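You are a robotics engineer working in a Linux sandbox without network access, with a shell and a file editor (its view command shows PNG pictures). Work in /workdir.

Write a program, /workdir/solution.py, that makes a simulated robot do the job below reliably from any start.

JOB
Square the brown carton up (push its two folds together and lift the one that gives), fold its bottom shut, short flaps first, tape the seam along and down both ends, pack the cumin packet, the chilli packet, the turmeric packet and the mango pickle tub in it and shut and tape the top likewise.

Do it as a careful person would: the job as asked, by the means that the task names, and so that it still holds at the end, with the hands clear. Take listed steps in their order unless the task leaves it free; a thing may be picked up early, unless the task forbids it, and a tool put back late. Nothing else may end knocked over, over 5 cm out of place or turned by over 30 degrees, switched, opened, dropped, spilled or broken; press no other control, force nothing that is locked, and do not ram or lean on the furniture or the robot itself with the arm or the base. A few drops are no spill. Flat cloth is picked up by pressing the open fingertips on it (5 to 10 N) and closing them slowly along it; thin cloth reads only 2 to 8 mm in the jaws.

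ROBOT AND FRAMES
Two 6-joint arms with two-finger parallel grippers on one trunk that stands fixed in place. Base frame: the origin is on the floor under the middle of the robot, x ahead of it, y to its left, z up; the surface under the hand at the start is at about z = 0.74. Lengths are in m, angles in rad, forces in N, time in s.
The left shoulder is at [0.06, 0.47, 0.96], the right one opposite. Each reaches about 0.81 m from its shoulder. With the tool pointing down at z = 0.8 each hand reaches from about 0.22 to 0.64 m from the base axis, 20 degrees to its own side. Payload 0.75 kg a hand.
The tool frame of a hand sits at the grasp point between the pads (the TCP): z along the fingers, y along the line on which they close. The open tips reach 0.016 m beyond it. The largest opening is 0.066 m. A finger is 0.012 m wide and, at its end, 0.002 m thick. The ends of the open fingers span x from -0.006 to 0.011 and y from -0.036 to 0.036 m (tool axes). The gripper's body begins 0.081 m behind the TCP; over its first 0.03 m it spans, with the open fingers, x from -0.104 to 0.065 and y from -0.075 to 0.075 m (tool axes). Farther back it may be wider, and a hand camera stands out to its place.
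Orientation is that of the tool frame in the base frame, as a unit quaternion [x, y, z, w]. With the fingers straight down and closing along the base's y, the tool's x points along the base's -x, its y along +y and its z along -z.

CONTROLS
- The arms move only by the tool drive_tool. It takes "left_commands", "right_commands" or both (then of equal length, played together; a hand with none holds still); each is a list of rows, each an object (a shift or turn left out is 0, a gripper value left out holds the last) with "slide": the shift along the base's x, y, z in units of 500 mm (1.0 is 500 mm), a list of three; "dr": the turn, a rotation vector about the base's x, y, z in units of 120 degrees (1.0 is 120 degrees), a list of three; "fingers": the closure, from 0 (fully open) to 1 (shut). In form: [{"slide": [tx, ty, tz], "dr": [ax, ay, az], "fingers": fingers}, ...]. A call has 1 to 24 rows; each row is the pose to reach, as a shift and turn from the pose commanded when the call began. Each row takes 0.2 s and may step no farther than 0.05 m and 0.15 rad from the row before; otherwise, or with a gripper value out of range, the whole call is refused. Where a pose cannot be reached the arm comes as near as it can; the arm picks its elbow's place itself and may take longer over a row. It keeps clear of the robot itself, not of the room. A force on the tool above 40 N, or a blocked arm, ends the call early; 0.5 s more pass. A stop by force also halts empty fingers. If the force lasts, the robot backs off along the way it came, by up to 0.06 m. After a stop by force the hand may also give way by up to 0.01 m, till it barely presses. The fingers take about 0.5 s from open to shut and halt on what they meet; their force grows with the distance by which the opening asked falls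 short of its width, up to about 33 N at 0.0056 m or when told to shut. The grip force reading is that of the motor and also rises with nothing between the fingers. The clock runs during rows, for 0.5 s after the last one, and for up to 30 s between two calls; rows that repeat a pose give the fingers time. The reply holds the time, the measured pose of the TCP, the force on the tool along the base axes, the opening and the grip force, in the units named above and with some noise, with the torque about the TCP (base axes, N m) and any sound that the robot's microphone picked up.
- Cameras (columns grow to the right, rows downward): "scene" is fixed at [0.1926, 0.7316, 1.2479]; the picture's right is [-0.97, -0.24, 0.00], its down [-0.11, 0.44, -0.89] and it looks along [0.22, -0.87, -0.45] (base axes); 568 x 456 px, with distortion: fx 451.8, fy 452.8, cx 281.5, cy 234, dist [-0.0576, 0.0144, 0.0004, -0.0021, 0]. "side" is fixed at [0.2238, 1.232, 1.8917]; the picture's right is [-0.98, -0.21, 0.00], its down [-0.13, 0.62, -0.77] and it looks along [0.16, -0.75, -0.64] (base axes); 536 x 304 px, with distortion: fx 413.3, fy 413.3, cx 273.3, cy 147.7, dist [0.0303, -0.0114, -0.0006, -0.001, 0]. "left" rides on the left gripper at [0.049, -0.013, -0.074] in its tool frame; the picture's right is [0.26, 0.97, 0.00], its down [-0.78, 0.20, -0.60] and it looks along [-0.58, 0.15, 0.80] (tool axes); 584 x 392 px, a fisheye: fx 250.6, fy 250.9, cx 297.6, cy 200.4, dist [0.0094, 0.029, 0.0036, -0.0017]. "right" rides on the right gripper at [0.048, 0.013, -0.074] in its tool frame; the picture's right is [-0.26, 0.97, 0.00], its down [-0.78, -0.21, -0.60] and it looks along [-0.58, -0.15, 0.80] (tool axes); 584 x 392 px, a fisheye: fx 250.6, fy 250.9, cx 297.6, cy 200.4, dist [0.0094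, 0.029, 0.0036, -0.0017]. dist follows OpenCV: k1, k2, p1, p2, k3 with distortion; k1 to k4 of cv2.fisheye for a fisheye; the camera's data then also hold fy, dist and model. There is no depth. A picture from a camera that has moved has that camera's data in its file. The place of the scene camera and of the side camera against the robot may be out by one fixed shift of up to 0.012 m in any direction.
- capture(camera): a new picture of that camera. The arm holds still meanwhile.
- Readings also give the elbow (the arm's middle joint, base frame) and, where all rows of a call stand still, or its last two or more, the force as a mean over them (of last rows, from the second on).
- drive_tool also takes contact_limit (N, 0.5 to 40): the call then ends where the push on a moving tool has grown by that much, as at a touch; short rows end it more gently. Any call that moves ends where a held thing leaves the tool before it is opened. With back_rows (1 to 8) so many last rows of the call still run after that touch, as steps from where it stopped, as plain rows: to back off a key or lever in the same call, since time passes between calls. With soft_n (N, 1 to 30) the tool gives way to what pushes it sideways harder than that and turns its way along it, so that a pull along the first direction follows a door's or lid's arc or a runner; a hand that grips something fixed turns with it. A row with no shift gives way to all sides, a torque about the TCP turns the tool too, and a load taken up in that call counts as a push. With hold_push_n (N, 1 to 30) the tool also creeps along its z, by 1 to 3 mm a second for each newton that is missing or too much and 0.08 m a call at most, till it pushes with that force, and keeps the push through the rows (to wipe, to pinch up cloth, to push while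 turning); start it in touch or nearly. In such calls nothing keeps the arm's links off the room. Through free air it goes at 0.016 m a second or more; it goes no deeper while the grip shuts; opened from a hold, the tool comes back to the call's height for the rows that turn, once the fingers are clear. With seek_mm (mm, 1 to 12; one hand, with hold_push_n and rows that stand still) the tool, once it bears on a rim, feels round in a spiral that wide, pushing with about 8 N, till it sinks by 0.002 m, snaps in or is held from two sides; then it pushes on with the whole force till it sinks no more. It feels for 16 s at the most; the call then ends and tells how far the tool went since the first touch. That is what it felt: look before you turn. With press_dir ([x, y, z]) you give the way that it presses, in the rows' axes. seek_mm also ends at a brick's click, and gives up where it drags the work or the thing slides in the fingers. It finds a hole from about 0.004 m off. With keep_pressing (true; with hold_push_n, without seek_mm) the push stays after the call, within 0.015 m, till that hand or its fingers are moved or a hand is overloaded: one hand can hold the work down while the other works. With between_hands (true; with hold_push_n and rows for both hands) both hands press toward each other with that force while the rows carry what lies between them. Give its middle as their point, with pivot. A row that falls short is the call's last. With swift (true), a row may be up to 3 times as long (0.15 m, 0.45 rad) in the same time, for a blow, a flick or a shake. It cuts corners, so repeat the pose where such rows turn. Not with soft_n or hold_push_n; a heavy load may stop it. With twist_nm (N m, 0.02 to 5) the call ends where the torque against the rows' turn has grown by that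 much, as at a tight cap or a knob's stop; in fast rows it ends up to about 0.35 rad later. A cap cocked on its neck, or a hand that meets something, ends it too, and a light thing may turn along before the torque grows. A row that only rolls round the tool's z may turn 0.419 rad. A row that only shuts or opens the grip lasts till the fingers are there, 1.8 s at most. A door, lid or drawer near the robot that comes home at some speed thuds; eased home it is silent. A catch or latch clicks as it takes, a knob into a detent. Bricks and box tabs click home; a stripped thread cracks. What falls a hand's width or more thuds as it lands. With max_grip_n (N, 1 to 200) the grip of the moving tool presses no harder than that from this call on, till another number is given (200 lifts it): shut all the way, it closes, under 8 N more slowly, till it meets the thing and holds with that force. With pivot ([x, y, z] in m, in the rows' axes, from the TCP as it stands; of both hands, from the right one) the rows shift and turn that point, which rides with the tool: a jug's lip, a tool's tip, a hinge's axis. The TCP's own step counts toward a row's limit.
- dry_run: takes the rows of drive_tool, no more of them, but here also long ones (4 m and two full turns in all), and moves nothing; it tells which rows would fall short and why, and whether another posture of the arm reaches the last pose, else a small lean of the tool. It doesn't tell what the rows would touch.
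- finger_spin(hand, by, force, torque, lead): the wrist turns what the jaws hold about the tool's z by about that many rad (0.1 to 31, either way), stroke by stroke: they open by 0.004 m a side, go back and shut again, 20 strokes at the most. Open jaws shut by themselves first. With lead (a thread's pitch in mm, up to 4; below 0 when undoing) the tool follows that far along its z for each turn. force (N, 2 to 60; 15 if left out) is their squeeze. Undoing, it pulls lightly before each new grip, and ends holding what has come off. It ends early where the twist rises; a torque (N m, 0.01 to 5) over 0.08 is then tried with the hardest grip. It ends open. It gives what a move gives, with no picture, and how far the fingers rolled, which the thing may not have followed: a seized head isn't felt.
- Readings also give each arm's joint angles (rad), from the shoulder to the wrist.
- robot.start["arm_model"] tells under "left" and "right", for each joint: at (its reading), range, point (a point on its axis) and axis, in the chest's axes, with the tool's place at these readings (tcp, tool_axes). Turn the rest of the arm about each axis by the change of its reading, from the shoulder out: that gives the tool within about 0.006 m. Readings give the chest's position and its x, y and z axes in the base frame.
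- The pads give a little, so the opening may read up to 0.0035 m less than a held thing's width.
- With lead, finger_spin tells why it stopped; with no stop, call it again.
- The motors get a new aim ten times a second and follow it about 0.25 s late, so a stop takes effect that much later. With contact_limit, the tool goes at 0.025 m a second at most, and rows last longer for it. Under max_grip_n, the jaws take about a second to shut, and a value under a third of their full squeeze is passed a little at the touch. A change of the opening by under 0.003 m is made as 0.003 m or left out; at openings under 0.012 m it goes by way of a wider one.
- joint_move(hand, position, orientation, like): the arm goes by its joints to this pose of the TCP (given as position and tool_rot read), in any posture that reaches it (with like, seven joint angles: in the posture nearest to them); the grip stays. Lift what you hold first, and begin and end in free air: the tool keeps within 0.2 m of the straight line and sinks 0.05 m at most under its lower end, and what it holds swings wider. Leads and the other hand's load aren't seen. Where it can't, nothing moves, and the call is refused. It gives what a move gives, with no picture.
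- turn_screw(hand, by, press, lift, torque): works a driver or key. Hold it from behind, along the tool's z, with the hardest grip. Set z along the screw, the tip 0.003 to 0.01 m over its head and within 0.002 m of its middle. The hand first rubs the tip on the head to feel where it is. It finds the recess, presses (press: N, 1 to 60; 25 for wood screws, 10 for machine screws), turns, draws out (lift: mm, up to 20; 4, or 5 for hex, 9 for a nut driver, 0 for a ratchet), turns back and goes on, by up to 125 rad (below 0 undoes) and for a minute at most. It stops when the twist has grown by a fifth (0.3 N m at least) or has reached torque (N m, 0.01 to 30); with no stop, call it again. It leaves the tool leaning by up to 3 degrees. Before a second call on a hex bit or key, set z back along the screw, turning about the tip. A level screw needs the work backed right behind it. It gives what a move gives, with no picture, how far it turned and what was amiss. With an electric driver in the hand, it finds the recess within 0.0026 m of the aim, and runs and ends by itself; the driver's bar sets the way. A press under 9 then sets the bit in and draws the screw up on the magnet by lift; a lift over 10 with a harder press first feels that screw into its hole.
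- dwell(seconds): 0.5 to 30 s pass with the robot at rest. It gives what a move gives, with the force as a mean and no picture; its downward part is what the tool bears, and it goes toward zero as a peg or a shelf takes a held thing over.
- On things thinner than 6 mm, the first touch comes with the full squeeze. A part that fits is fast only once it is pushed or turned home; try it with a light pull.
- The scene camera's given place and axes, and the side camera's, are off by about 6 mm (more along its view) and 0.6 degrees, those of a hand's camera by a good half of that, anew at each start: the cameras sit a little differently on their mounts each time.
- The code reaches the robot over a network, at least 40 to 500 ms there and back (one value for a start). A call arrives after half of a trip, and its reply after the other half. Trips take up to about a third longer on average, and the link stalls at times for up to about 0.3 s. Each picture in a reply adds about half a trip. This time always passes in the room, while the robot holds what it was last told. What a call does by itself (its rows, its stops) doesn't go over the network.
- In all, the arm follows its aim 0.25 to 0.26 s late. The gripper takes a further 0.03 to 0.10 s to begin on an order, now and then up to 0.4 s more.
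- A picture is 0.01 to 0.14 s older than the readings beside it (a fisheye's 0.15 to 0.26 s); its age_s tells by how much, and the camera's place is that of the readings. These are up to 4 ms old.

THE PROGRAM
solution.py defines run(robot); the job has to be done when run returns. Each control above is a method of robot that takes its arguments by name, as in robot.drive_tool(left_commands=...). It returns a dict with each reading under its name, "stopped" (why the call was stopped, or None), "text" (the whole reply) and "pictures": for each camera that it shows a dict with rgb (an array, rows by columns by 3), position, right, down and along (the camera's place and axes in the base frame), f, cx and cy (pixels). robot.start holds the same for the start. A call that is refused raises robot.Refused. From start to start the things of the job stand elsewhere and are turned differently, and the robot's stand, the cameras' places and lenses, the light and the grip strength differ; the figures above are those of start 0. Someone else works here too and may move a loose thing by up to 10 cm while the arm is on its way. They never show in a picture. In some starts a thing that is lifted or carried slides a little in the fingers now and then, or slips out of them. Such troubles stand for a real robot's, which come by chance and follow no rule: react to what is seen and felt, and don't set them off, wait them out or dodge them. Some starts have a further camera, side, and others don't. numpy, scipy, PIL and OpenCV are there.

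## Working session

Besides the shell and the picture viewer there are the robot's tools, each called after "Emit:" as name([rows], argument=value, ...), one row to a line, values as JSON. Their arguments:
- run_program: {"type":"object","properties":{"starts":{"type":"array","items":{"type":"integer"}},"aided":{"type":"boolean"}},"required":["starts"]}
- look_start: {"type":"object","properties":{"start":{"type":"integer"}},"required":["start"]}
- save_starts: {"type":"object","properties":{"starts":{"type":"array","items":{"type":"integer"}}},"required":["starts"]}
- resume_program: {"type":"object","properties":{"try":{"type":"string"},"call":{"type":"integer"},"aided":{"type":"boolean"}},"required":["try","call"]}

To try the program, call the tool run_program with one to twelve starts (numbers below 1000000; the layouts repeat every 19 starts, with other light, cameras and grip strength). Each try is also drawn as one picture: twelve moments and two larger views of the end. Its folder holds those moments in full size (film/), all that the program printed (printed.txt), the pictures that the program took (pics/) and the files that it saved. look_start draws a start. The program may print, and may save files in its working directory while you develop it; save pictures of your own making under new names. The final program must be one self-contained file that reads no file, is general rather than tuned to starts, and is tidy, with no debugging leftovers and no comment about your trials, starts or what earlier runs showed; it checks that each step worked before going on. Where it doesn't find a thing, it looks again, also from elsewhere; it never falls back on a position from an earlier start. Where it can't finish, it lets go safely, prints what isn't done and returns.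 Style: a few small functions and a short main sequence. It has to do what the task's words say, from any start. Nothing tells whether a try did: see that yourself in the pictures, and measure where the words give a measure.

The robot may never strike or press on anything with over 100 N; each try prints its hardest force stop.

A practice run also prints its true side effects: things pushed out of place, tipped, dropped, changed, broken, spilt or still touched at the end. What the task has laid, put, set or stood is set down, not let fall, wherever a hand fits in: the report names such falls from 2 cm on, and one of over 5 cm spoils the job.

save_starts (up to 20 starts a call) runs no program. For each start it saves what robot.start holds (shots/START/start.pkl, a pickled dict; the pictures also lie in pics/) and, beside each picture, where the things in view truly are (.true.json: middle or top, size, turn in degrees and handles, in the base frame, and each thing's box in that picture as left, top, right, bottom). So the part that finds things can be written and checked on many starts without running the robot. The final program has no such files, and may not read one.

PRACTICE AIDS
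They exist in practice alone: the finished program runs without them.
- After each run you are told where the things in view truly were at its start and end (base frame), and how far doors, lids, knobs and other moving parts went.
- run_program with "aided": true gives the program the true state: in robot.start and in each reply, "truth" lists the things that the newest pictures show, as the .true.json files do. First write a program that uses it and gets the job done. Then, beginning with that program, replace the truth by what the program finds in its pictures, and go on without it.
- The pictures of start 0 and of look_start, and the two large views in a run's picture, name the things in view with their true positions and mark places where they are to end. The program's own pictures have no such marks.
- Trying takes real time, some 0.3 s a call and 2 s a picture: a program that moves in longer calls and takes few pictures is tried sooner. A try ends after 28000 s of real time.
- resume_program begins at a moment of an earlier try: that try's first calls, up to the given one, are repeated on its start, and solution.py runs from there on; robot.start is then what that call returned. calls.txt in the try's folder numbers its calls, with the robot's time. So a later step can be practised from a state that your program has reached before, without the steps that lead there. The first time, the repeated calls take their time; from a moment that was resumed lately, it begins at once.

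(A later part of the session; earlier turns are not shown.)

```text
truly, parts that move: brown carton back wall turns from 90 (shut) to 0 (open) degrees: 178 at the start, 45 to 178 on the way, 90.9 at the end; brown carton right wall turns from 90 (shut) to 0 (open) degrees: 2 at the start, 2 to 135 on the way, 89.1 at the end; brown carton back top flap turns from 90 (shut) to 0 (open) degrees: 0 at the start, -2.5 to 90.3 on the way, 90.3 at the end; brown carton right top flap turns from 90 (shut) to 0 (open) degrees: -0 at the start, -1.2 to 131.6 on the way, 90 at the end; brown carton back bottom flap turns from 90 (shut) to 0 (open) degrees: 0 at the start, -1.2 to 90.3 on the way, 90 at the end; brown carton right bottom flap turns from 90 (shut) to 0 (open) degrees: -0 at the start, -0 to 132.3 on the way, 89.7 at the end; brown carton left bottom flap turns from 90 (shut) to 0 (open) degrees: 0 at the start, 0 to 130.2 on the way, 89.7 at the end; brown carton front bottom flap turns from 90 (shut) to 0 (open) degrees: 0 at the start, -1.5 to 90.3 on the way, 90 at the end
pack the chilli packet: the chilli packet is not where it was

start 262: the program ran to its end; ended at 245 s after 125 calls; force stops 0; side effects: none; picture: runs/077_start262/film.png
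truly, at the start (base frame, m): brown carton middle [0.385, 0.07, 0.742], turned -90.0 degrees; cumin packet middle [0.559, 0.14, 0.758], turned 179.0 degrees; brown carton inside top [0.34, 0.07, 0.818], turned -90.0 degrees; chilli packet middle [0.585, 0.037, 0.758], turned -89.0 degrees; turmeric packet middle [0.606, -0.046, 0.758], turned 90.0 degrees; mango pickle tub middle [0.642, -0.193, 0.774], turned 93.0 degrees; brown carton back wall middle [0.385, -0.08, 0.751], turned to 178.0 degrees (shut 90.0, open 0.0); brown carton back bottom flap middle [0.296, -0.08, 0.751], turned to 0.0 degrees (shut 90.0, open 0.0); brown carton left bottom flap middle [0.3, 0.1, 0.748], turned to 0.0 degrees (shut 90.0, open 0.0); brown carton left wall middle [0.385, 0.1, 0.748], turned to 2.0 degrees (shut 90.0, open 0.0); brown carton front bottom flap middle [0.296, 0.07, 0.742], turned to 0.0 degrees (shut 90.0, open 0.0); brown carton back top flap middle [0.474, -0.08, 0.751], turned to 0.0 degrees (shut 90.0, open 0.0); brown carton right top flap middle [0.47, -0.11, 0.744], turned to -0.0 degrees (shut 90.0, open 0.0); blue tape gun middle [0.419, -0.267, 0.769], turned 0.0 degrees; brown carton left top flap middle [0.47, 0.1, 0.748], turned to 0.0 degrees (shut 90.0, open 0.0); brown carton front top flap middle [0.474, 0.07, 0.742], turned to 0.0 degrees (shut 90.0, open 0.0)
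truly, at the end (base frame, m): brown carton middle [0.242, 0.068, 0.866], turned -92.0 degrees; cumin packet middle [0.559, 0.14, 0.758], turned 179.0 degrees; brown carton inside top [0.318, 0.066, 0.911], turned -92.0 degrees; chilli packet middle [0.585, 0.037, 0.758], turned -89.0 degrees; turmeric packet middle [0.606, -0.046, 0.758], turned 90.0 degrees; mango pickle tub middle [0.642, -0.193, 0.774], turned 93.0 degrees; brown carton front bottom flap middle [0.242, 0.068, 0.955], turned to 0.1 degrees (shut 90.0, open 0.0); brown carton right bottom flap middle [0.316, -0.003, 0.92], turned to 79.7 degrees (shut 90.0, open 0.0); brown carton left bottom flap middle [0.321, 0.136, 0.92], turned to 80.4 degrees (shut 90.0, open 0.0); brown carton back bottom flap middle [0.395, 0.065, 0.955], turned to 0.0 degrees (shut 90.0, open 0.0); brown carton right wall middle [0.316, -0.04, 0.866], turned to 90.3 degrees (shut 90.0, open 0.0); brown carton left wall middle [0.322, 0.173, 0.866], turned to 90.3 degrees (shut 90.0, open 0.0); brown carton back wall middle [0.395, 0.065, 0.866], turned to 89.7 degrees (shut 90.0, open 0.0); brown carton right top flap middle [0.316, -0.04, 0.782], turned to 0.0 degrees (shut 90.0, open 0.0); brown carton left top flap middle [0.322, 0.173, 0.782], turned to -0.0 degrees (shut 90.0, open 0.0); brown carton front top flap middle [0.242, 0.068, 0.778], turned to 1.1 degrees (shut 90.0, open 0.0)
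truly, parts that move: brown carton back wall turns from 90 (shut) to 0 (open) degrees: 178 at the start, 45 to 178 on the way, 89.7 at the end; brown carton back bottom flap turns from 90 (shut) to 0 (open) degrees: 0 at the start, 0 to 0 on the way, 0 at the end; brown carton left bottom flap turns from 90 (shut) to 0 (open) degrees: 0 at the start, 0 to 133 on the way, 80.4 at the end; brown carton left wall turns from 90 (shut) to 0 (open) degrees: 2 at the start, 2 to 135 on the way, 90.3 at the end; brown carton front bottom flap turns from 90 (shut) to 0 (open) degrees: 0 at the start, 0 to 0.1 on the way, 0.1 at the end; brown carton back top flap turns from 90 (shut) to 0 (open) degrees: 0 at the start, -0.1 to 2.3 on the way, 0.3 at the end; brown carton right top flap turns from 90 (shut) to 0 (open) degrees: -0 at the start, -0 to -0 on the way, 0 at the end; brown carton left top flap turns from 90 (shut) to 0 (open) degrees: 0 at the start, 0 to 0 on the way, -0 at the end
Stopped: could not fold the short flaps. Not done: fold the bottom shut, tape the bottom, turn the carton over, pack the goods, fold the top shut, tape the top, put the tape gun back.

start 263: the program ran to its end; ended at 983 s after 506 calls; force stops 0; side effects: none; picture: runs/077_start263/film.png
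truly, at the start (base frame, m): brown carton middle [0.39, 0.09, 0.742], turned -90.0 degrees; cumin packet middle [0.644, 0.117, 0.758], turned 78.0 degrees; brown carton inside top [0.345, 0.09, 0.818], turned -90.0 degrees; chilli packet middle [0.585, 0.037, 0.758], turned -89.0 degrees; turmeric packet middle [0.606, -0.037, 0.758], turned 98.0 degrees; mango pickle tub middle [0.651, -0.18, 0.774], turned 16.0 degrees; mister bottle middle [0.34, -0.788, 0.81], turned -90.0 degrees; brown carton left wall middle [0.389, 0.12, 0.748], turned to 2.0 degrees (shut 90.0, open 0.0); brown carton left bottom flap middle [0.304, 0.12, 0.748], turned to 0.0 degrees (shut 90.0, open 0.0); brown carton front bottom flap middle [0.301, 0.09, 0.742], turned to 0.0 degrees (shut 90.0, open 0.0); brown carton left top flap middle [0.474, 0.121, 0.748], turned to 0.0 degrees (shut 90.0, open 0.0); brown carton front top flap middle [0.478, 0.091, 0.742], turned to 0.0 degrees (shut 90.0, open 0.0); mister pump middle [0.359, -0.935, 0.817], turned -90.0 degrees; mister board middle [0.325, -0.85, 0.786], turned -90.0 degrees; duster middle [0.483, -0.534, 0.76], its own corners [[0.441, -0.571, 0.744], [0.397, -0.514, 0.756], [0.572, -0.511, 0.744], [0.546, -0.57, 0.745]], 24% lying open; brown carton back wall middle [0.391, -0.06, 0.751], turned to 178.0 degrees (shut 90.0, open 0.0)
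truly, at the end (base frame, m): brown carton middle [0.371, -0.062, 0.792], turned 157.0 degrees; cumin packet middle [0.455, -0.045, 0.765], turned -31.0 degrees; brown carton inside top [0.4, 0.009, 0.748], turned 157.0 degrees; chilli packet middle [0.334, 0.003, 0.765], turned 161.0 degrees; turmeric packet middle [0.392, -0.023, 0.763], turned -23.0 degrees; mango pickle tub middle [0.412, 0.051, 0.777], turned 61.0 degrees; blue tape gun middle [0.432, -0.255, 0.769], turned -8.0 degrees; brown carton right top flap middle [0.335, 0.038, 0.839], turned to 90.0 degrees (shut 90.0, open 0.0); brown carton back top flap middle [0.41, 0.047, 0.843], turned to 90.3 degrees (shut 90.0, open 0.0); brown carton front top flap middle [0.385, -0.027, 0.843], turned to 90.3 degrees (shut 90.0, open 0.0); brown carton right wall middle [0.299, 0.052, 0.792], turned to 87.8 degrees (shut 90.0, open 0.0); brown carton back wall middle [0.425, 0.082, 0.792], turned to 92.2 degrees (shut 90.0, open 0.0); brown carton left top flap middle [0.461, -0.018, 0.839], turned to 90.0 degrees (shut 90.0, open 0.0); brown carton right bottom flap middle [0.335, 0.038, 0.745], turned to 89.7 degrees (shut 90.0, open 0.0); brown carton back bottom flap middle [0.41, 0.047, 0.742], turned to 90.0 degrees (shut 90.0, open 0.0); duster middle [0.483, -0.534, 0.76], its own corners [[0.441, -0.571, 0.744], [0.397, -0.514, 0.756], [0.572, -0.511, 0.744], [0.546, -0.57, 0.745]], 24% lying open
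truly, parts that move: brown carton left wall turns from 90 (shut) to 0 (open) degrees: 2 at the start, 2 to 135 on the way, 87.8 at the end; brown carton left bottom flap turns from 90 (shut) to 0 (open) degrees: 0 at the start, 0 to 130.7 on the way, 89.7 at the end; brown carton front bottom flap turns from 90 (shut) to 0 (open) degrees: 0 at the start, -0.9 to 90.3 on the way, 90 at the end; brown carton left top flap turns from 90 (shut) to 0 (open) degrees: 0 at the start, 0 to 129.5 on the way, 90 at the end; brown carton front top flap turns from 90 (shut) to 0 (open) degrees: 0 at the start, -1.9 to 90.3 on the way, 90.3 at the end; brown carton back wall turns from 90 (shut) to 0 (open) degrees: 178 at the start, 45 to 178 on the way, 92.2 at the end; brown carton back bottom flap turns from 90 (shut) to 0 (open) degrees: 0 at the start, -1.3 to 90.3 on the way, 90 at the end; brown carton right bottom flap turns from 90 (shut) to 0 (open) degrees: -0 at the start, -0 to 132.8 on the way, 89.7 at the end

start 264: the program ran to its end; ended at 989 s after 544 calls; force stops 0; side effects: none; picture: runs/077_start264/film.png
truly, at the start (base frame, m): brown carton middle [0.385, 0.07, 0.742], turned -90.0 degrees; cumin packet middle [0.606, 0.12, 0.758], turned 168.0 degrees; brown carton inside top [0.34, 0.07, 0.818], turned -90.0 degrees; chilli packet middle [0.585, 0.037, 0.758], turned -89.0 degrees; turmeric packet middle [0.585, -0.047, 0.758], turned -93.0 degrees; mango pickle tub middle [0.641, -0.127, 0.774], turned -22.0 degrees; brown carton back bottom flap middle [0.296, -0.08, 0.751], turned to 0.0 degrees (shut 90.0, open 0.0); brown carton back wall middle [0.385, -0.08, 0.751], turned to 178.0 degrees (shut 90.0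, open 0.0); brown carton left bottom flap middle [0.3, 0.1, 0.748], turned to 0.0 degrees (shut 90.0, open 0.0); brown carton left wall middle [0.385, 0.1, 0.748], turned to 2.0 degrees (shut 90.0, open 0.0); brown carton front bottom flap middle [0.296, 0.07, 0.742], turned to 0.0 degrees (shut 90.0, open 0.0); brown carton back top flap middle [0.474, -0.08, 0.751], turned to 0.0 degrees (shut 90.0, open 0.0); blue tape gun middle [0.419, -0.267, 0.769], turned 0.0 degrees; brown carton left top flap middle [0.47, 0.1, 0.748], turned to 0.0 degrees (shut 90.0, open 0.0); brown carton front top flap middle [0.474, 0.07, 0.742], turned to 0.0 degrees (shut 90.0, open 0.0)
truly, at the end (base frame, m): brown carton middle [0.367, -0.053, 0.792], turned 156.0 degrees; cumin packet middle [0.43, -0.03, 0.765], turned 161.0 degrees; brown carton inside top [0.398, 0.017, 0.748], turned 156.0 degrees; chilli packet middle [0.311, 0.023, 0.765], turned 158.0 degrees; turmeric packet middle [0.374, -0.003, 0.764], turned 150.0 degrees; mango pickle tub middle [0.409, 0.056, 0.777], turned 16.0 degrees; blue tape gun middle [0.421, -0.272, 0.769], turned -1.0 degrees; brown carton right top flap middle [0.333, 0.048, 0.839], turned to 90.0 degrees (shut 90.0, open 0.0); brown carton back top flap middle [0.408, 0.055, 0.843], turned to 90.3 degrees (shut 90.0, open 0.0); brown carton right wall middle [0.298, 0.062, 0.792], turned to 87.5 degrees (shut 90.0, open 0.0); brown carton back wall middle [0.424, 0.09, 0.792], turned to 92.5 degrees (shut 90.0, open 0.0); brown carton front top flap middle [0.382, -0.018, 0.843], turned to 90.3 degrees (shut 90.0, open 0.0); brown carton left top flap middle [0.457, -0.011, 0.839], turned to 90.0 degrees (shut 90.0, open 0.0); brown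 carton back bottom flap middle [0.408, 0.055, 0.742], turned to 90.0 degrees (shut 90.0, open 0.0); duster middle [0.483, -0.534, 0.76], its own corners [[0.441, -0.571, 0.744], [0.398, -0.513, 0.756], [0.572, -0.51, 0.744], [0.546, -0.57, 0.745]], 24% lying open; brown carton left wall middle [0.493, -0.025, 0.792], turned to 87.5 degrees (shut 90.0, open 0.0)
truly, parts that move: brown carton back bottom flap turns from 90 (shut) to 0 (open) degrees: 0 at the start, -1 to 90.3 on the way, 90 at the end; brown carton back wall turns from 90 (shut) to 0 (open) degrees: 178 at the start, 45 to 178 on the way, 92.5 at the end; brown carton left bottom flap turns from 90 (shut) to 0 (open) degrees: 0 at the start, 0 to 131 on the way, 89.7 at the end; brown carton left wall turns from 90 (shut) to 0 (open) degrees: 2 at the start, 2 to 135 on the way, 87.5 at the end; brown carton front bottom flap turns from 90 (shut) to 0 (open) degrees: 0 at the start, -0.6 to 90.3 on the way, 90 at the end; brown carton back top flap turns from 90 (shut) to 0 (open) degrees: 0 at the start, -0.9 to 90.3 on the way, 90.3 at the end; brown carton left top flap turns from 90 (shut) to 0 (open) degrees: 0 at the start, 0 to 126.4 on the way, 90 at the end; brown carton front top flap turns from 90 (shut) to 0 (open) degrees: 0 at the start, -1.4 to 90.3 on the way, 90.3 at the end
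tape the seam: the tape gun does not sit well in the hand

start 265: the program ran to its end; ended at 512 s after 264 calls; force stops 0; side effects: parcel cumin on the floor; picture: runs/077_start265/film.png
truly, at the start (base frame, m): cumin packet middle [0.578, 0.107, 0.758], turned -21.0 degrees; brown carton inside top [0.34, 0.02, 0.818], turned -90.0 degrees; chilli packet middle [0.585, -0.013, 0.758], turned -89.0 degrees; turmeric packet middle [0.555, -0.17, 0.758], turned -172.0 degrees; mango pickle tub middle [0.634, -0.178, 0.774], turned -35.0 degrees; brown carton back bottom flap middle [0.296, -0.13, 0.751], turned to 0.0 degrees (shut 90.0, open 0.0); brown carton back wall middle [0.385, -0.13, 0.751], turned to 178.0 degrees (shut 90.0, open 0.0); brown carton back top flap middle [0.474, -0.13, 0.751], turned to 0.0 degrees (shut 90.0, open 0.0); brown carton front bottom flap middle [0.296, 0.02, 0.742], turned to 0.0 degrees (shut 90.0, open 0.0); brown carton left bottom flap middle [0.3, 0.05, 0.748], turned to 0.0 degrees (shut 90.0, open 0.0); brown carton left wall middle [0.385, 0.05, 0.748], turned to 2.0 degrees (shut 90.0, open 0.0); blue tape gun middle [0.419, -0.317, 0.769], turned 0.0 degrees; brown carton front top flap middle [0.474, 0.02, 0.742], turned to 0.0 degrees (shut 90.0, open 0.0); brown carton left top flap middle [0.47, 0.05, 0.748], turned to 0.0 degrees (shut 90.0, open 0.0)
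truly, at the end (base frame, m): brown carton middle [0.38, 0.0, 0.792], turned -90.0 degrees; cumin packet middle [0.604, -0.105, 0.024], turned 134.0 degrees; brown carton inside top [0.303, 0.0, 0.748], turned -90.0 degrees; chilli packet middle [0.585, -0.013, 0.758], turned -89.0 degrees; turmeric packet middle [0.555, -0.17, 0.758], turned -172.0 degrees; mango pickle tub middle [0.634, -0.178, 0.774], turned -35.0 degrees; brown carton right top flap middle [0.303, -0.107, 0.877], turned to 0.0 degrees (shut 90.0, open 0.0); brown carton left top flap middle [0.303, 0.106, 0.877], turned to -0.0 degrees (shut 90.0, open 0.0); brown carton front top flap middle [0.381, 0.0, 0.881], turned to -1.3 degrees (shut 90.0, open 0.0); brown carton back top flap middle [0.226, -0.001, 0.881], turned to 0.0 degrees (shut 90.0, open 0.0); brown carton right wall middle [0.303, -0.107, 0.792], turned to 89.3 degrees (shut 90.0, open 0.0); brown carton left wall middle [0.303, 0.106, 0.792], turned to 89.3 degrees (shut 90.0, open 0.0); brown carton left bottom flap middle [0.304, 0.068, 0.746], turned to 89.9 degrees (shut 90.0, open 0.0); brown carton right bottom flap middle [0.303, -0.069, 0.746], turned to 89.9 degrees (shut 90.0, open 0.0); brown carton back wall middle [0.226, -0.001, 0.792], turned to 90.7 degrees (shut 90.0, open 0.0); brown carton front bottom flap middle [0.342, 0.0, 0.742], turned to 90.2 degrees (shut 90.0, open 0.0)
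truly, parts that move: brown carton back bottom flap turns from 90 (shut) to 0 (open) degrees: 0 at the start, -0.6 to 90.3 on the way, 90 at the end; brown carton back wall turns from 90 (shut) to 0 (open) degrees: 178 at the start, 45 to 178 on the way, 90.7 at the end; brown carton back top flap turns from 90 (shut) to 0 (open) degrees: 0 at the start, -0.2 to 2.2 on the way, 0 at the end; brown carton front bottom flap turns from 90 (shut) to 0 (open) degrees: 0 at the start, -1.7 to 90.3 on the way, 90.2 at the end; brown carton left bottom flap turns from 90 (shut) to 0 (open) degrees: 0 at the start, 0 to 131.6 on the way, 89.9 at the end; brown carton left wall turns from 90 (shut) to 0 (open) degrees: 2 at the start, 2 to 135 on the way, 89.3 at the end; brown carton front top flap turns from 90 (shut) to 0 (open) degrees: 0 at the start, -1.5 to 1.9 on the way, -1.3 at the end; brown carton left top flap turns from 90 (shut) to 0 (open) degrees: 0 at the start, 0 to 0 on the way, -0 at the end
fold the first long flap: stopped in row 6 (right hand): the arm was blocked; the commanded pose is now the measured one
Stopped: the cumin packet was not found. Not done: pack the goods, fold the top shut, tape the top, put the tape gun back.

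start 266: the program ran to its end; ended at 1021 s after 539 calls; force stops 2, the hardest at 52 N; side effects: none; picture: runs/077_start266/film.png
truly, at the start (base frame, m): brown carton middle [0.335, 0.06, 0.742], turned -80.0 degrees; cumin packet middle [0.507, 0.165, 0.758], turned 101.0 degrees; brown carton inside top [0.292, 0.052, 0.818], turned -80.0 degrees; chilli packet middle [0.576, 0.049, 0.758], turned -79.0 degrees; turmeric packet middle [0.563, -0.057, 0.758], turned -89.0 degrees; mango pickle tub middle [0.591, -0.137, 0.774], turned -7.0 degrees; brown carton back wall middle [0.361, -0.088, 0.751], turned to 178.0 degrees (shut 90.0, open 0.0); blue tape gun middle [0.434, -0.271, 0.769], turned 0.0 degrees; brown carton back top flap middle [0.449, -0.072, 0.751], turned to 0.0 degrees (shut 90.0, open 0.0); brown carton back bottom flap middle [0.274, -0.103, 0.751], turned to 0.0 degrees (shut 90.0, open 0.0); brown carton left top flap middle [0.414, 0.104, 0.748], turned to 0.0 degrees (shut 90.0, open 0.0); brown carton left wall middle [0.33, 0.09, 0.748], turned to 2.0 degrees (shut 90.0, open 0.0); brown carton front top flap middle [0.423, 0.075, 0.742], turned to 0.0 degrees (shut 90.0, open 0.0); brown carton left bottom flap middle [0.247, 0.075, 0.748], turned to 0.0 degrees (shut 90.0, open 0.0); brown carton front bottom flap middle [0.248, 0.045, 0.742], turned to 0.0 degrees (shut 90.0, open 0.0); duster middle [0.483, -0.534, 0.76], its own corners [[0.441, -0.571, 0.744], [0.398, -0.513, 0.756], [0.572, -0.51, 0.744], [0.546, -0.57, 0.745]], 24% lying open
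truly, at the end (base frame, m): brown carton middle [0.364, -0.061, 0.792], turned 157.0 degrees; cumin packet middle [0.429, -0.032, 0.765], turned -18.0 degrees; brown carton inside top [0.394, 0.01, 0.748], turned 157.0 degrees; chilli packet middle [0.31, 0.018, 0.765], turned 159.0 degrees; turmeric packet middle [0.367, -0.013, 0.764], turned 158.0 degrees; mango pickle tub middle [0.409, 0.055, 0.777], turned 28.0 degrees; blue tape gun middle [0.432, -0.281, 0.77], turned -4.0 degrees; brown carton right top flap middle [0.329, 0.038, 0.839], turned to 90.0 degrees (shut 90.0, open 0.0); brown carton back top flap middle [0.405, 0.047, 0.843], turned to 90.3 degrees (shut 90.0, open 0.0); brown carton front top flap middle [0.379, -0.025, 0.843], turned to 90.3 degrees (shut 90.0, open 0.0); brown carton back wall middle [0.42, 0.083, 0.792], turned to 91.8 degrees (shut 90.0, open 0.0); brown carton right wall middle [0.294, 0.052, 0.792], turned to 88.2 degrees (shut 90.0, open 0.0); brown carton left top flap middle [0.455, -0.016, 0.839], turned to 90.0 degrees (shut 90.0, open 0.0); duster middle [0.483, -0.534, 0.76], its own corners [[0.441, -0.571, 0.744], [0.398, -0.513, 0.756], [0.572, -0.51, 0.744], [0.546, -0.57, 0.745]], 24% lying open; brown carton back bottom flap middle [0.405, 0.048, 0.742], turned to 90.0 degrees (shut 90.0, open 0.0); brown carton left wall middle [0.491, -0.03, 0.792], turned to 88.2 degrees (shut 90.0, open 0.0)
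truly, parts that move: brown carton back wall turns from 90 (shut) to 0 (open) degrees: 178 at the start, 45 to 178 on the way, 91.8 at the end; brown carton back top flap turns from 90 (shut) to 0 (open) degrees: 0 at the start, -1.3 to 90.3 on the way, 90.3 at the end; brown carton back bottom flap turns from 90 (shut) to 0 (open) degrees: 0 at the start, -1.7 to 90.3 on the way, 90 at the end; brown carton left top flap turns from 90 (shut) to 0 (open) degrees: 0 at the start, 0 to 132.3 on the way, 90 at the end; brown carton left wall turns from 90 (shut) to 0 (open) degrees: 2 at the start, 2 to 135 on the way, 88.2 at the end; brown carton front top flap turns from 90 (shut) to 0 (open) degrees: 0 at the start, -2.1 to 90.3 on the way, 90.3 at the end; brown carton left bottom flap turns from 90 (shut) to 0 (open) degrees: 0 at the start, 0 to 132.6 on the way, 89.7 at the end; brown carton front bottom flap turns from 90 (shut) to 0 (open) degrees: 0 at the start, -1.6 to 90.3 on the way, 90 at the end
tape the seam: stopped in row 6 (right hand): the force on the tool passed its limit at 46 N (the readings are from after the stop); the commanded pose is now the measured one

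start 267: the program ran to its end; ended at 865 s after 491 calls; force stops 0; side effects: none; picture: runs/077_start267/film.png
truly, at the start (base frame, m): cumin packet middle [0.585, 0.12, 0.758], turned -87.0 degrees; brown carton inside top [0.34, 0.07, 0.818], turned -90.0 degrees; chilli packet middle [0.585, 0.037, 0.758], turned -89.0 degrees; turmeric packet middle [0.585, -0.047, 0.758], turned -93.0 degrees; mango pickle tub middle [0.578, -0.144, 0.774], turned -76.0 degrees; brown carton back wall middle [0.385, -0.08, 0.751], turned to 178.0 degrees (shut 90.0, open 0.0); brown carton back bottom flap middle [0.296, -0.08, 0.751], turned to 0.0 degrees (shut 90.0, open 0.0); brown carton right bottom flap middle [0.3, -0.11, 0.744], turned to -0.0 degrees (shut 90.0, open 0.0); brown carton right wall middle [0.385, -0.11, 0.744], turned to 2.0 degrees (shut 90.0, open 0.0); brown carton back top flap middle [0.474, -0.08, 0.751], turned to 0.0 degrees (shut 90.0, open 0.0); brown carton right top flap middle [0.47, -0.11, 0.744], turned to -0.0 degrees (shut 90.0, open 0.0); brown carton left wall middle [0.385, 0.1, 0.748], turned to 2.0 degrees (shut 90.0, open 0.0); blue tape gun middle [0.419, -0.267, 0.769], turned 0.0 degrees; brown carton left bottom flap middle [0.3, 0.1, 0.748], turned to 0.0 degrees (shut 90.0, open 0.0); brown carton front bottom flap middle [0.296, 0.07, 0.742], turned to 0.0 degrees (shut 90.0, open 0.0); brown carton left top flap middle [0.47, 0.1, 0.748], turned to 0.0 degrees (shut 90.0, open 0.0)
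truly, at the end (base frame, m): brown carton middle [0.366, -0.059, 0.792], turned 157.0 degrees; cumin packet middle [0.449, -0.041, 0.765], turned 154.0 degrees; brown carton inside top [0.396, 0.012, 0.748], turned 157.0 degrees; chilli packet middle [0.324, 0.009, 0.765], turned 162.0 degrees; turmeric packet middle [0.386, -0.019, 0.761], turned 157.0 degrees; mango pickle tub middle [0.406, 0.053, 0.777], turned -39.0 degrees; blue tape gun middle [0.422, -0.268, 0.769], turned 3.0 degrees; brown carton right top flap middle [0.331, 0.04, 0.839], turned to 90.0 degrees (shut 90.0, open 0.0); brown carton back top flap middle [0.407, 0.049, 0.843], turned to 90.3 degrees (shut 90.0, open 0.0); brown carton right wall middle [0.296, 0.054, 0.792], turned to 88.5 degrees (shut 90.0, open 0.0); brown carton front top flap middle [0.381, -0.023, 0.843], turned to 90.3 degrees (shut 90.0, open 0.0); brown carton back wall middle [0.422, 0.085, 0.792], turned to 91.5 degrees (shut 90.0, open 0.0); brown carton left top flap middle [0.457, -0.014, 0.839], turned to 90.0 degrees (shut 90.0, open 0.0); brown carton right bottom flap middle [0.331, 0.04, 0.745], turned to 89.7 degrees (shut 90.0, open 0.0); brown carton back bottom flap middle [0.407, 0.049, 0.742], turned to 90.0 degrees (shut 90.0, open 0.0); duster middle [0.483, -0.534, 0.76], its own corners [[0.441, -0.571, 0.744], [0.397, -0.514, 0.756], [0.572, -0.511, 0.744], [0.546, -0.57, 0.745]], 24% lying open
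truly, parts that move: brown carton back wall turns from 90 (shut) to 0 (open) degrees: 178 at the start, 45 to 178 on the way, 91.5 at the end; brown carton back bottom flap turns from 90 (shut) to 0 (open) degrees: 0 at the start, -0.5 to 90.3 on the way, 90 at the end; brown carton right bottom flap turns from 90 (shut) to 0 (open) degrees: -0 at the start, -0 to 130.7 on the way, 89.7 at the end; brown carton right wall turns from 90 (shut) to 0 (open) degrees: 2 at the start, 2 to 135 on the way, 88.5 at the end; brown carton back top flap turns from 90 (shut) to 0 (open) degrees: 0 at the start, -1.1 to 90.3 on the way, 90.3 at the end; brown carton right top flap turns from 90 (shut) to 0 (open) degrees: -0 at the start, -0 to 129.7 on the way, 90 at the end; brown carton left wall turns from 90 (shut) to 0 (open) degrees: 2 at the start, 2 to 135 on the way, 88.5 at the end; brown carton left bottom flap turns from 90 (shut) to 0 (open) degrees: 0 at the start, 0 to 130.8 on the way, 89.7 at the end

start 268: the program ran to its end; ended at 883 s after 505 calls; force stops 0; side effects: none; picture: runs/077_start268/film.png
truly, at the start (base frame, m): brown carton middle [0.385, 0.12, 0.742], turned -90.0 degrees; cumin packet middle [0.584, 0.186, 0.758], turned 34.0 degrees; brown carton inside top [0.34, 0.12, 0.818], turned -90.0 degrees; chilli packet middle [0.585, 0.087, 0.758], turned -89.0 degrees; turmeric packet middle [0.568, 0.004, 0.758], turned -170.0 degrees; mango pickle tub middle [0.563, -0.098, 0.774], turned 163.0 degrees; mister bottle middle [0.34, -0.738, 0.81], turned -90.0 degrees; mister pump middle [0.359, -0.885, 0.817], turned -90.0 degrees; mister board middle [0.325, -0.8, 0.786], turned -90.0 degrees; duster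 middle [0.483, -0.484, 0.76], its own corners [[0.441, -0.521, 0.744], [0.397, -0.464, 0.756], [0.572, -0.461, 0.744], [0.546, -0.52, 0.745]], 24% lying open; brown carton left wall middle [0.385, 0.15, 0.748], turned to 2.0 degrees (shut 90.0, open 0.0); brown carton left top flap middle [0.47, 0.15, 0.748], turned to 0.0 degrees (shut 90.0, open 0.0); orange tray middle [0.535, -0.8, 0.757], turned -90.0 degrees; brown carton left bottom flap middle [0.3, 0.15, 0.748], turned to 0.0 degrees (shut 90.0, open 0.0); brown carton front top flap middle [0.474, 0.12, 0.742], turned to 0.0 degrees (shut 90.0, open 0.0); brown carton front bottom flap middle [0.296, 0.12, 0.742], turned to 0.0 degrees (shut 90.0, open 0.0)
truly, at the end (base frame, m): brown carton middle [0.369, -0.062, 0.792], turned 156.0 degrees; cumin packet middle [0.454, -0.047, 0.765], turned -25.0 degrees; brown carton inside top [0.401, 0.008, 0.748], turned 156.0 degrees; chilli packet middle [0.334, 0.006, 0.765], turned 163.0 degrees; turmeric packet middle [0.392, -0.023, 0.763], turned 156.0 degrees; mango pickle tub middle [0.417, 0.045, 0.777], turned -170.0 degrees; blue tape gun middle [0.422, -0.204, 0.769], turned -3.0 degrees; brown carton right top flap middle [0.336, 0.039, 0.839], turned to 89.9 degrees (shut 90.0, open 0.0); brown carton back top flap middle [0.411, 0.046, 0.843], turned to 90.2 degrees (shut 90.0, open 0.0); brown carton front top flap middle [0.385, -0.027, 0.843], turned to 90.3 degrees (shut 90.0, open 0.0); brown carton right wall middle [0.3, 0.054, 0.792], turned to 87.4 degrees (shut 90.0, open 0.0); brown carton back wall middle [0.426, 0.081, 0.792], turned to 92.6 degrees (shut 90.0, open 0.0); duster middle [0.483, -0.484, 0.76], its own corners [[0.441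, -0.521, 0.744], [0.397, -0.464, 0.756], [0.572, -0.461, 0.744], [0.546, -0.52, 0.745]], 24% lying open; brown carton left top flap middle [0.46, -0.02, 0.839], turned to 89.9 degrees (shut 90.0, open 0.0); brown carton back bottom flap middle [0.411, 0.046, 0.742], turned to 90.0 degrees (shut 90.0, open 0.0); brown carton left wall middle [0.495, -0.034, 0.792], turned to 87.4 degrees (shut 90.0, open 0.0)
truly, parts that move: brown carton left wall turns from 90 (shut) to 0 (open) degrees: 2 at the start, 2 to 135 on the way, 87.4 at the end; brown carton left top flap turns from 90 (shut) to 0 (open) degrees: 0 at the start, 0 to 129.4 on the way, 89.9 at the end; brown carton left bottom flap turns from 90 (shut) to 0 (open) degrees: 0 at the start, 0 to 130.7 on the way, 89.7 at the end; brown carton front top flap turns from 90 (shut) to 0 (open) degrees: 0 at the start, -1.9 to 90.3 on the way, 90.3 at the end; brown carton front bottom flap turns from 90 (shut) to 0 (open) degrees: 0 at the start, -0.6 to 90.3 on the way, 90 at the end; brown carton back bottom flap turns from 90 (shut) to 0 (open) degrees: 0 at the start, -1 to 90.3 on the way, 90 at the end; brown carton right bottom flap turns from 90 (shut) to 0 (open) degrees: -0 at the start, -0 to 133.1 on the way, 89.7 at the end; brown carton back wall turns from 90 (shut) to 0 (open) degrees: 178 at the start, 45 to 178 on the way, 92.6 at the end
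pack the turmeric packet: the turmeric packet is not where it was

start 269: the program ran to its end; ended at 947 s after 516 calls; force stops 0; side effects: none; picture: runs/077_start269/film.png
truly, at the start (base frame, m): brown carton middle [0.395, 0.065, 0.742], turned -116.0 degrees; cumin packet middle [0.609, 0.124, 0.758], turned -64.0 degrees; brown carton inside top [0.354, 0.084, 0.818], turned -116.0 degrees; chilli packet middle [0.612, 0.04, 0.758], turned -90.0 degrees; turmeric packet middle [0.612, -0.037, 0.758], turned -84.0 degrees; mango pickle tub middle [0.64, -0.13, 0.774], turned 52.0 degrees; brown carton back wall middle [0.329, -0.07, 0.751], turned to 178.0 degrees (shut 90.0, open 0.0); brown carton right wall middle [0.316, -0.098, 0.744], turned to 2.0 degrees (shut 90.0, open 0.0); brown carton back top flap middle [0.409, -0.109, 0.751], turned to 0.0 degrees (shut 90.0, open 0.0); brown carton right top flap middle [0.393, -0.134, 0.744], turned to -0.0 degrees (shut 90.0, open 0.0); brown carton back bottom flap middle [0.249, -0.032, 0.751], turned to 0.0 degrees (shut 90.0, open 0.0); brown carton right bottom flap middle [0.24, -0.06, 0.744], turned to -0.0 degrees (shut 90.0, open 0.0); blue tape gun middle [0.421, -0.26, 0.769], turned 4.0 degrees; brown carton left bottom flap middle [0.331, 0.129, 0.748], turned to 0.0 degrees (shut 90.0, open 0.0); brown carton left wall middle [0.408, 0.092, 0.748], turned to 2.0 degrees (shut 90.0, open 0.0); brown carton front bottom flap middle [0.315, 0.103, 0.742], turned to 0.0 degrees (shut 90.0, open 0.0)
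truly, at the end (base frame, m): brown carton middle [0.351, -0.058, 0.792], turned 155.0 degrees; cumin packet middle [0.437, -0.044, 0.765], turned 145.0 degrees; brown carton inside top [0.384, 0.011, 0.748], turned 155.0 degrees; chilli packet middle [0.314, 0.01, 0.765], turned 159.0 degrees; turmeric packet middle [0.374, -0.018, 0.761], turned 153.0 degrees; mango pickle tub middle [0.399, 0.057, 0.777], turned 88.0 degrees; blue tape gun middle [0.426, -0.256, 0.769], turned 4.0 degrees; brown carton right top flap middle [0.32, 0.042, 0.839], turned to 90.0 degrees (shut 90.0, open 0.0); brown carton back top flap middle [0.396, 0.048, 0.843], turned to 90.3 degrees (shut 90.0, open 0.0); brown carton front top flap middle [0.367, -0.024, 0.843], turned to 90.3 degrees (shut 90.0, open 0.0); brown carton right wall middle [0.285, 0.057, 0.792], turned to 88.5 degrees (shut 90.0, open 0.0); brown carton back wall middle [0.412, 0.083, 0.792], turned to 91.5 degrees (shut 90.0, open 0.0); brown carton left top flap middle [0.444, -0.017, 0.839], turned to 90.0 degrees (shut 90.0, open 0.0); brown carton right bottom flap middle [0.32, 0.042, 0.745], turned to 89.7 degrees (shut 90.0, open 0.0); brown carton back bottom flap middle [0.396, 0.048, 0.742], turned to 90.0 degrees (shut 90.0, open 0.0); brown carton left wall middle [0.479, -0.032, 0.792], turned to 88.5 degrees (shut 90.0, open 0.0)
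truly, parts that move: brown carton back wall turns from 90 (shut) to 0 (open) degrees: 178 at the start, 45 to 178 on the way, 91.5 at the end; brown carton right wall turns from 90 (shut) to 0 (open) degrees: 2 at the start, 2 to 135 on the way, 88.5 at the end; brown carton back top flap turns from 90 (shut) to 0 (open) degrees: 0 at the start, -0.5 to 90.3 on the way, 90.3 at the end; brown carton right top flap turns from 90 (shut) to 0 (open) degrees: -0 at the start, -0 to 131 on the way, 90 at the end; brown carton back bottom flap turns from 90 (shut) to 0 (open) degrees: 0 at the start, -0.9 to 90.3 on the way, 90 at the end; brown carton right bottom flap turns from 90 (shut) to 0 (open) degrees: -0 at the start, -0 to 132.6 on the way, 89.7 at the end; brown carton left bottom flap turns from 90 (shut) to 0 (open) degrees: 0 at the start, 0 to 130.1 on the way, 89.7 at the end; brown carton left wall turns from 90 (shut) to 0 (open) degrees: 2 at the start, 2 to 135 on the way, 88.5 at the end

start 270: the program ran to its end; ended at 330 s after 176 calls; force stops 0; side effects: none; picture: runs/077_start270/film.png
truly, at the start (base frame, m): brown carton middle [0.324, 0.039, 0.742], turned -80.0 degrees; cumin packet middle [0.566, 0.15, 0.758], turned -139.0 degrees; brown carton inside top [0.28, 0.032, 0.818], turned -80.0 degrees; chilli packet middle [0.566, 0.027, 0.758], turned -84.0 degrees; turmeric packet middle [0.535, -0.048, 0.758], turned -87.0 degrees; mango pickle tub middle [0.61, -0.126, 0.774], turned 177.0 degrees; brown carton back wall middle [0.349, -0.108, 0.751], turned to 178.0 degrees (shut 90.0, open 0.0); blue tape gun middle [0.454, -0.262, 0.769], turned -3.0 degrees; brown carton back top flap middle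 [0.437, -0.093, 0.751], turned to 0.0 degrees (shut 90.0, open 0.0); brown carton back bottom flap middle [0.262, -0.123, 0.751], turned to 0.0 degrees (shut 90.0, open 0.0); brown carton left bottom flap middle [0.235, 0.055, 0.748], turned to 0.0 degrees (shut 90.0, open 0.0); brown carton left wall middle [0.319, 0.069, 0.748], turned to 2.0 degrees (shut 90.0, open 0.0); brown carton front top flap middle [0.411, 0.055, 0.742], turned to 0.0 degrees (shut 90.0, open 0.0); brown carton front bottom flap middle [0.236, 0.024, 0.742], turned to 0.0 degrees (shut 90.0, open 0.0); brown carton left top flap middle [0.402, 0.084, 0.748], turned to 0.0 degrees (shut 90.0, open 0.0); duster middle [0.433, -0.534, 0.76], its own corners [[0.391, -0.571, 0.744], [0.348, -0.513, 0.756], [0.522, -0.51, 0.744], [0.496, -0.57, 0.745]], 24% lying open
truly, at the end (base frame, m): brown carton middle [0.288, 0.132, 0.866], turned 178.0 degrees; cumin packet middle [0.566, 0.15, 0.758], turned -139.0 degrees; brown carton inside top [0.286, 0.056, 0.911], turned 178.0 degrees; chilli packet middle [0.566, 0.027, 0.758], turned -84.0 degrees; turmeric packet middle [0.535, -0.048, 0.758], turned -87.0 degrees; mango pickle tub middle [0.61, -0.126, 0.774], turned 177.0 degrees; brown carton back bottom flap middle [0.285, 0.009, 0.94], turned to 52.6 degrees (shut 90.0, open 0.0); brown carton right bottom flap middle [0.217, 0.058, 0.915], turned to 87.2 degrees (shut 90.0, open 0.0); brown carton back wall middle [0.284, -0.021, 0.866], turned to 90.1 degrees (shut 90.0, open 0.0); brown carton front bottom flap middle [0.287, 0.102, 0.94], turned to 52.6 degrees (shut 90.0, open 0.0); brown carton left bottom flap middle [0.355, 0.054, 0.915], turned to 87.2 degrees (shut 90.0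, open 0.0); brown carton right wall middle [0.179, 0.059, 0.866], turned to 89.9 degrees (shut 90.0, open 0.0); brown carton left wall middle [0.393, 0.052, 0.866], turned to 89.9 degrees (shut 90.0, open 0.0); brown carton back top flap middle [0.284, -0.022, 0.778], turned to -0.7 degrees (shut 90.0, open 0.0); brown carton right top flap middle [0.179, 0.059, 0.782], turned to 0.0 degrees (shut 90.0, open 0.0); brown carton left top flap middle [0.393, 0.052, 0.782], turned to 0.0 degrees (shut 90.0, open 0.0)
truly, parts that move: brown carton back wall turns from 90 (shut) to 0 (open) degrees: 178 at the start, 45 to 178 on the way, 90.1 at the end; brown carton back top flap turns from 90 (shut) to 0 (open) degrees: 0 at the start, -0.8 to 3 on the way, -0.7 at the end; brown carton back bottom flap turns from 90 (shut) to 0 (open) degrees: 0 at the start, -1.5 to 90.3 on the way, 52.6 at the end; brown carton left bottom flap turns from 90 (shut) to 0 (open) degrees: 0 at the start, 0 to 131.8 on the way, 87.2 at the end; brown carton left wall turns from 90 (shut) to 0 (open) degrees: 2 at the start, 2 to 135 on the way, 89.9 at the end; brown carton front top flap turns from 90 (shut) to 0 (open) degrees: 0 at the start, -1.1 to 1.9 on the way, 1.5 at the end; brown carton front bottom flap turns from 90 (shut) to 0 (open) degrees: 0 at the start, -1.3 to 90.3 on the way, 52.6 at the end; brown carton left top flap turns from 90 (shut) to 0 (open) degrees: 0 at the start, 0 to 0 on the way, 0 at the end
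tape the seam: stopped in row 10 (right hand): the held thing left the tool; the commanded pose is now the measured one
Stopped: the tape gun was not found. Not done: tape the bottom, turn the carton over, pack the goods, fold the top shut, tape the top, put the tape gun back.
```

```bash
cd /workdir; ls runs | tail -30; ls runs/077_start259 runs/077_start259/pics | head -80; cat runs/077_start259/printed.txt; cat runs/077_start262/printed.txt
```

```text
073_start232
073_start240
073_start241
073_start245
074_start247
074_start248
074_start249
074_start250
074_start251
074_start252
074_start253
074_start254
074_start255
074_start256
074_start257
074_start258
075_start248
076_start248
077_start259
077_start260
077_start261
077_start262
077_start263
077_start264
077_start265
077_start266
077_start267
077_start268
077_start269
077_start270
runs/077_start259:
calls.txt
film
film.png
pics
printed.txt
solution.py

runs/077_start259/pics:
000_left.json
000_left.png
000_right.json
000_right.png
000_scene.json
000_scene.png
000_side.json
000_side.png
002_left.json
002_left.png
003_right.json
003_right.png
006_left.json
006_left.png
007_right.json
007_right.png
009_left.json
009_left.png
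010_right.json
010_right.png
013_left.json
013_left.png
014_right.json
014_right.png
017_left.json
017_left.png
018_right.json
018_right.png
020_left.json
020_left.png
021_right.json
021_right.png
028_left.json
028_left.png
029_right.json
029_right.png
035_left.json
035_left.png
036_right.json
036_right.png
039_left.json
039_left.png
040_right.json
040_right.png
043_left.json
043_left.png
044_right.json
044_right.png
053_left.json
053_left.png
054_right.json
054_right.png
095_left.json
095_left.png
096_right.json
096_right.png
111_left.json
111_left.png
112_right.json
112_right.png
121_left.json
121_left.png
122_right.json
122_right.png
131_left.json
131_left.png
132_right.json
132_right.png
141_left.json
141_left.png
142_right.json
Stopped: could not fold the short flaps. Not done: fold the bottom shut, tape the bottom, turn the carton over, pack the goods, fold the top shut, tape the top, put the tape gun back.
Stopped: could not fold the short flaps. Not done: fold the bottom shut, tape the bottom, turn the carton over, pack the goods, fold the top shut, tape the top, put the tape gun back.
```

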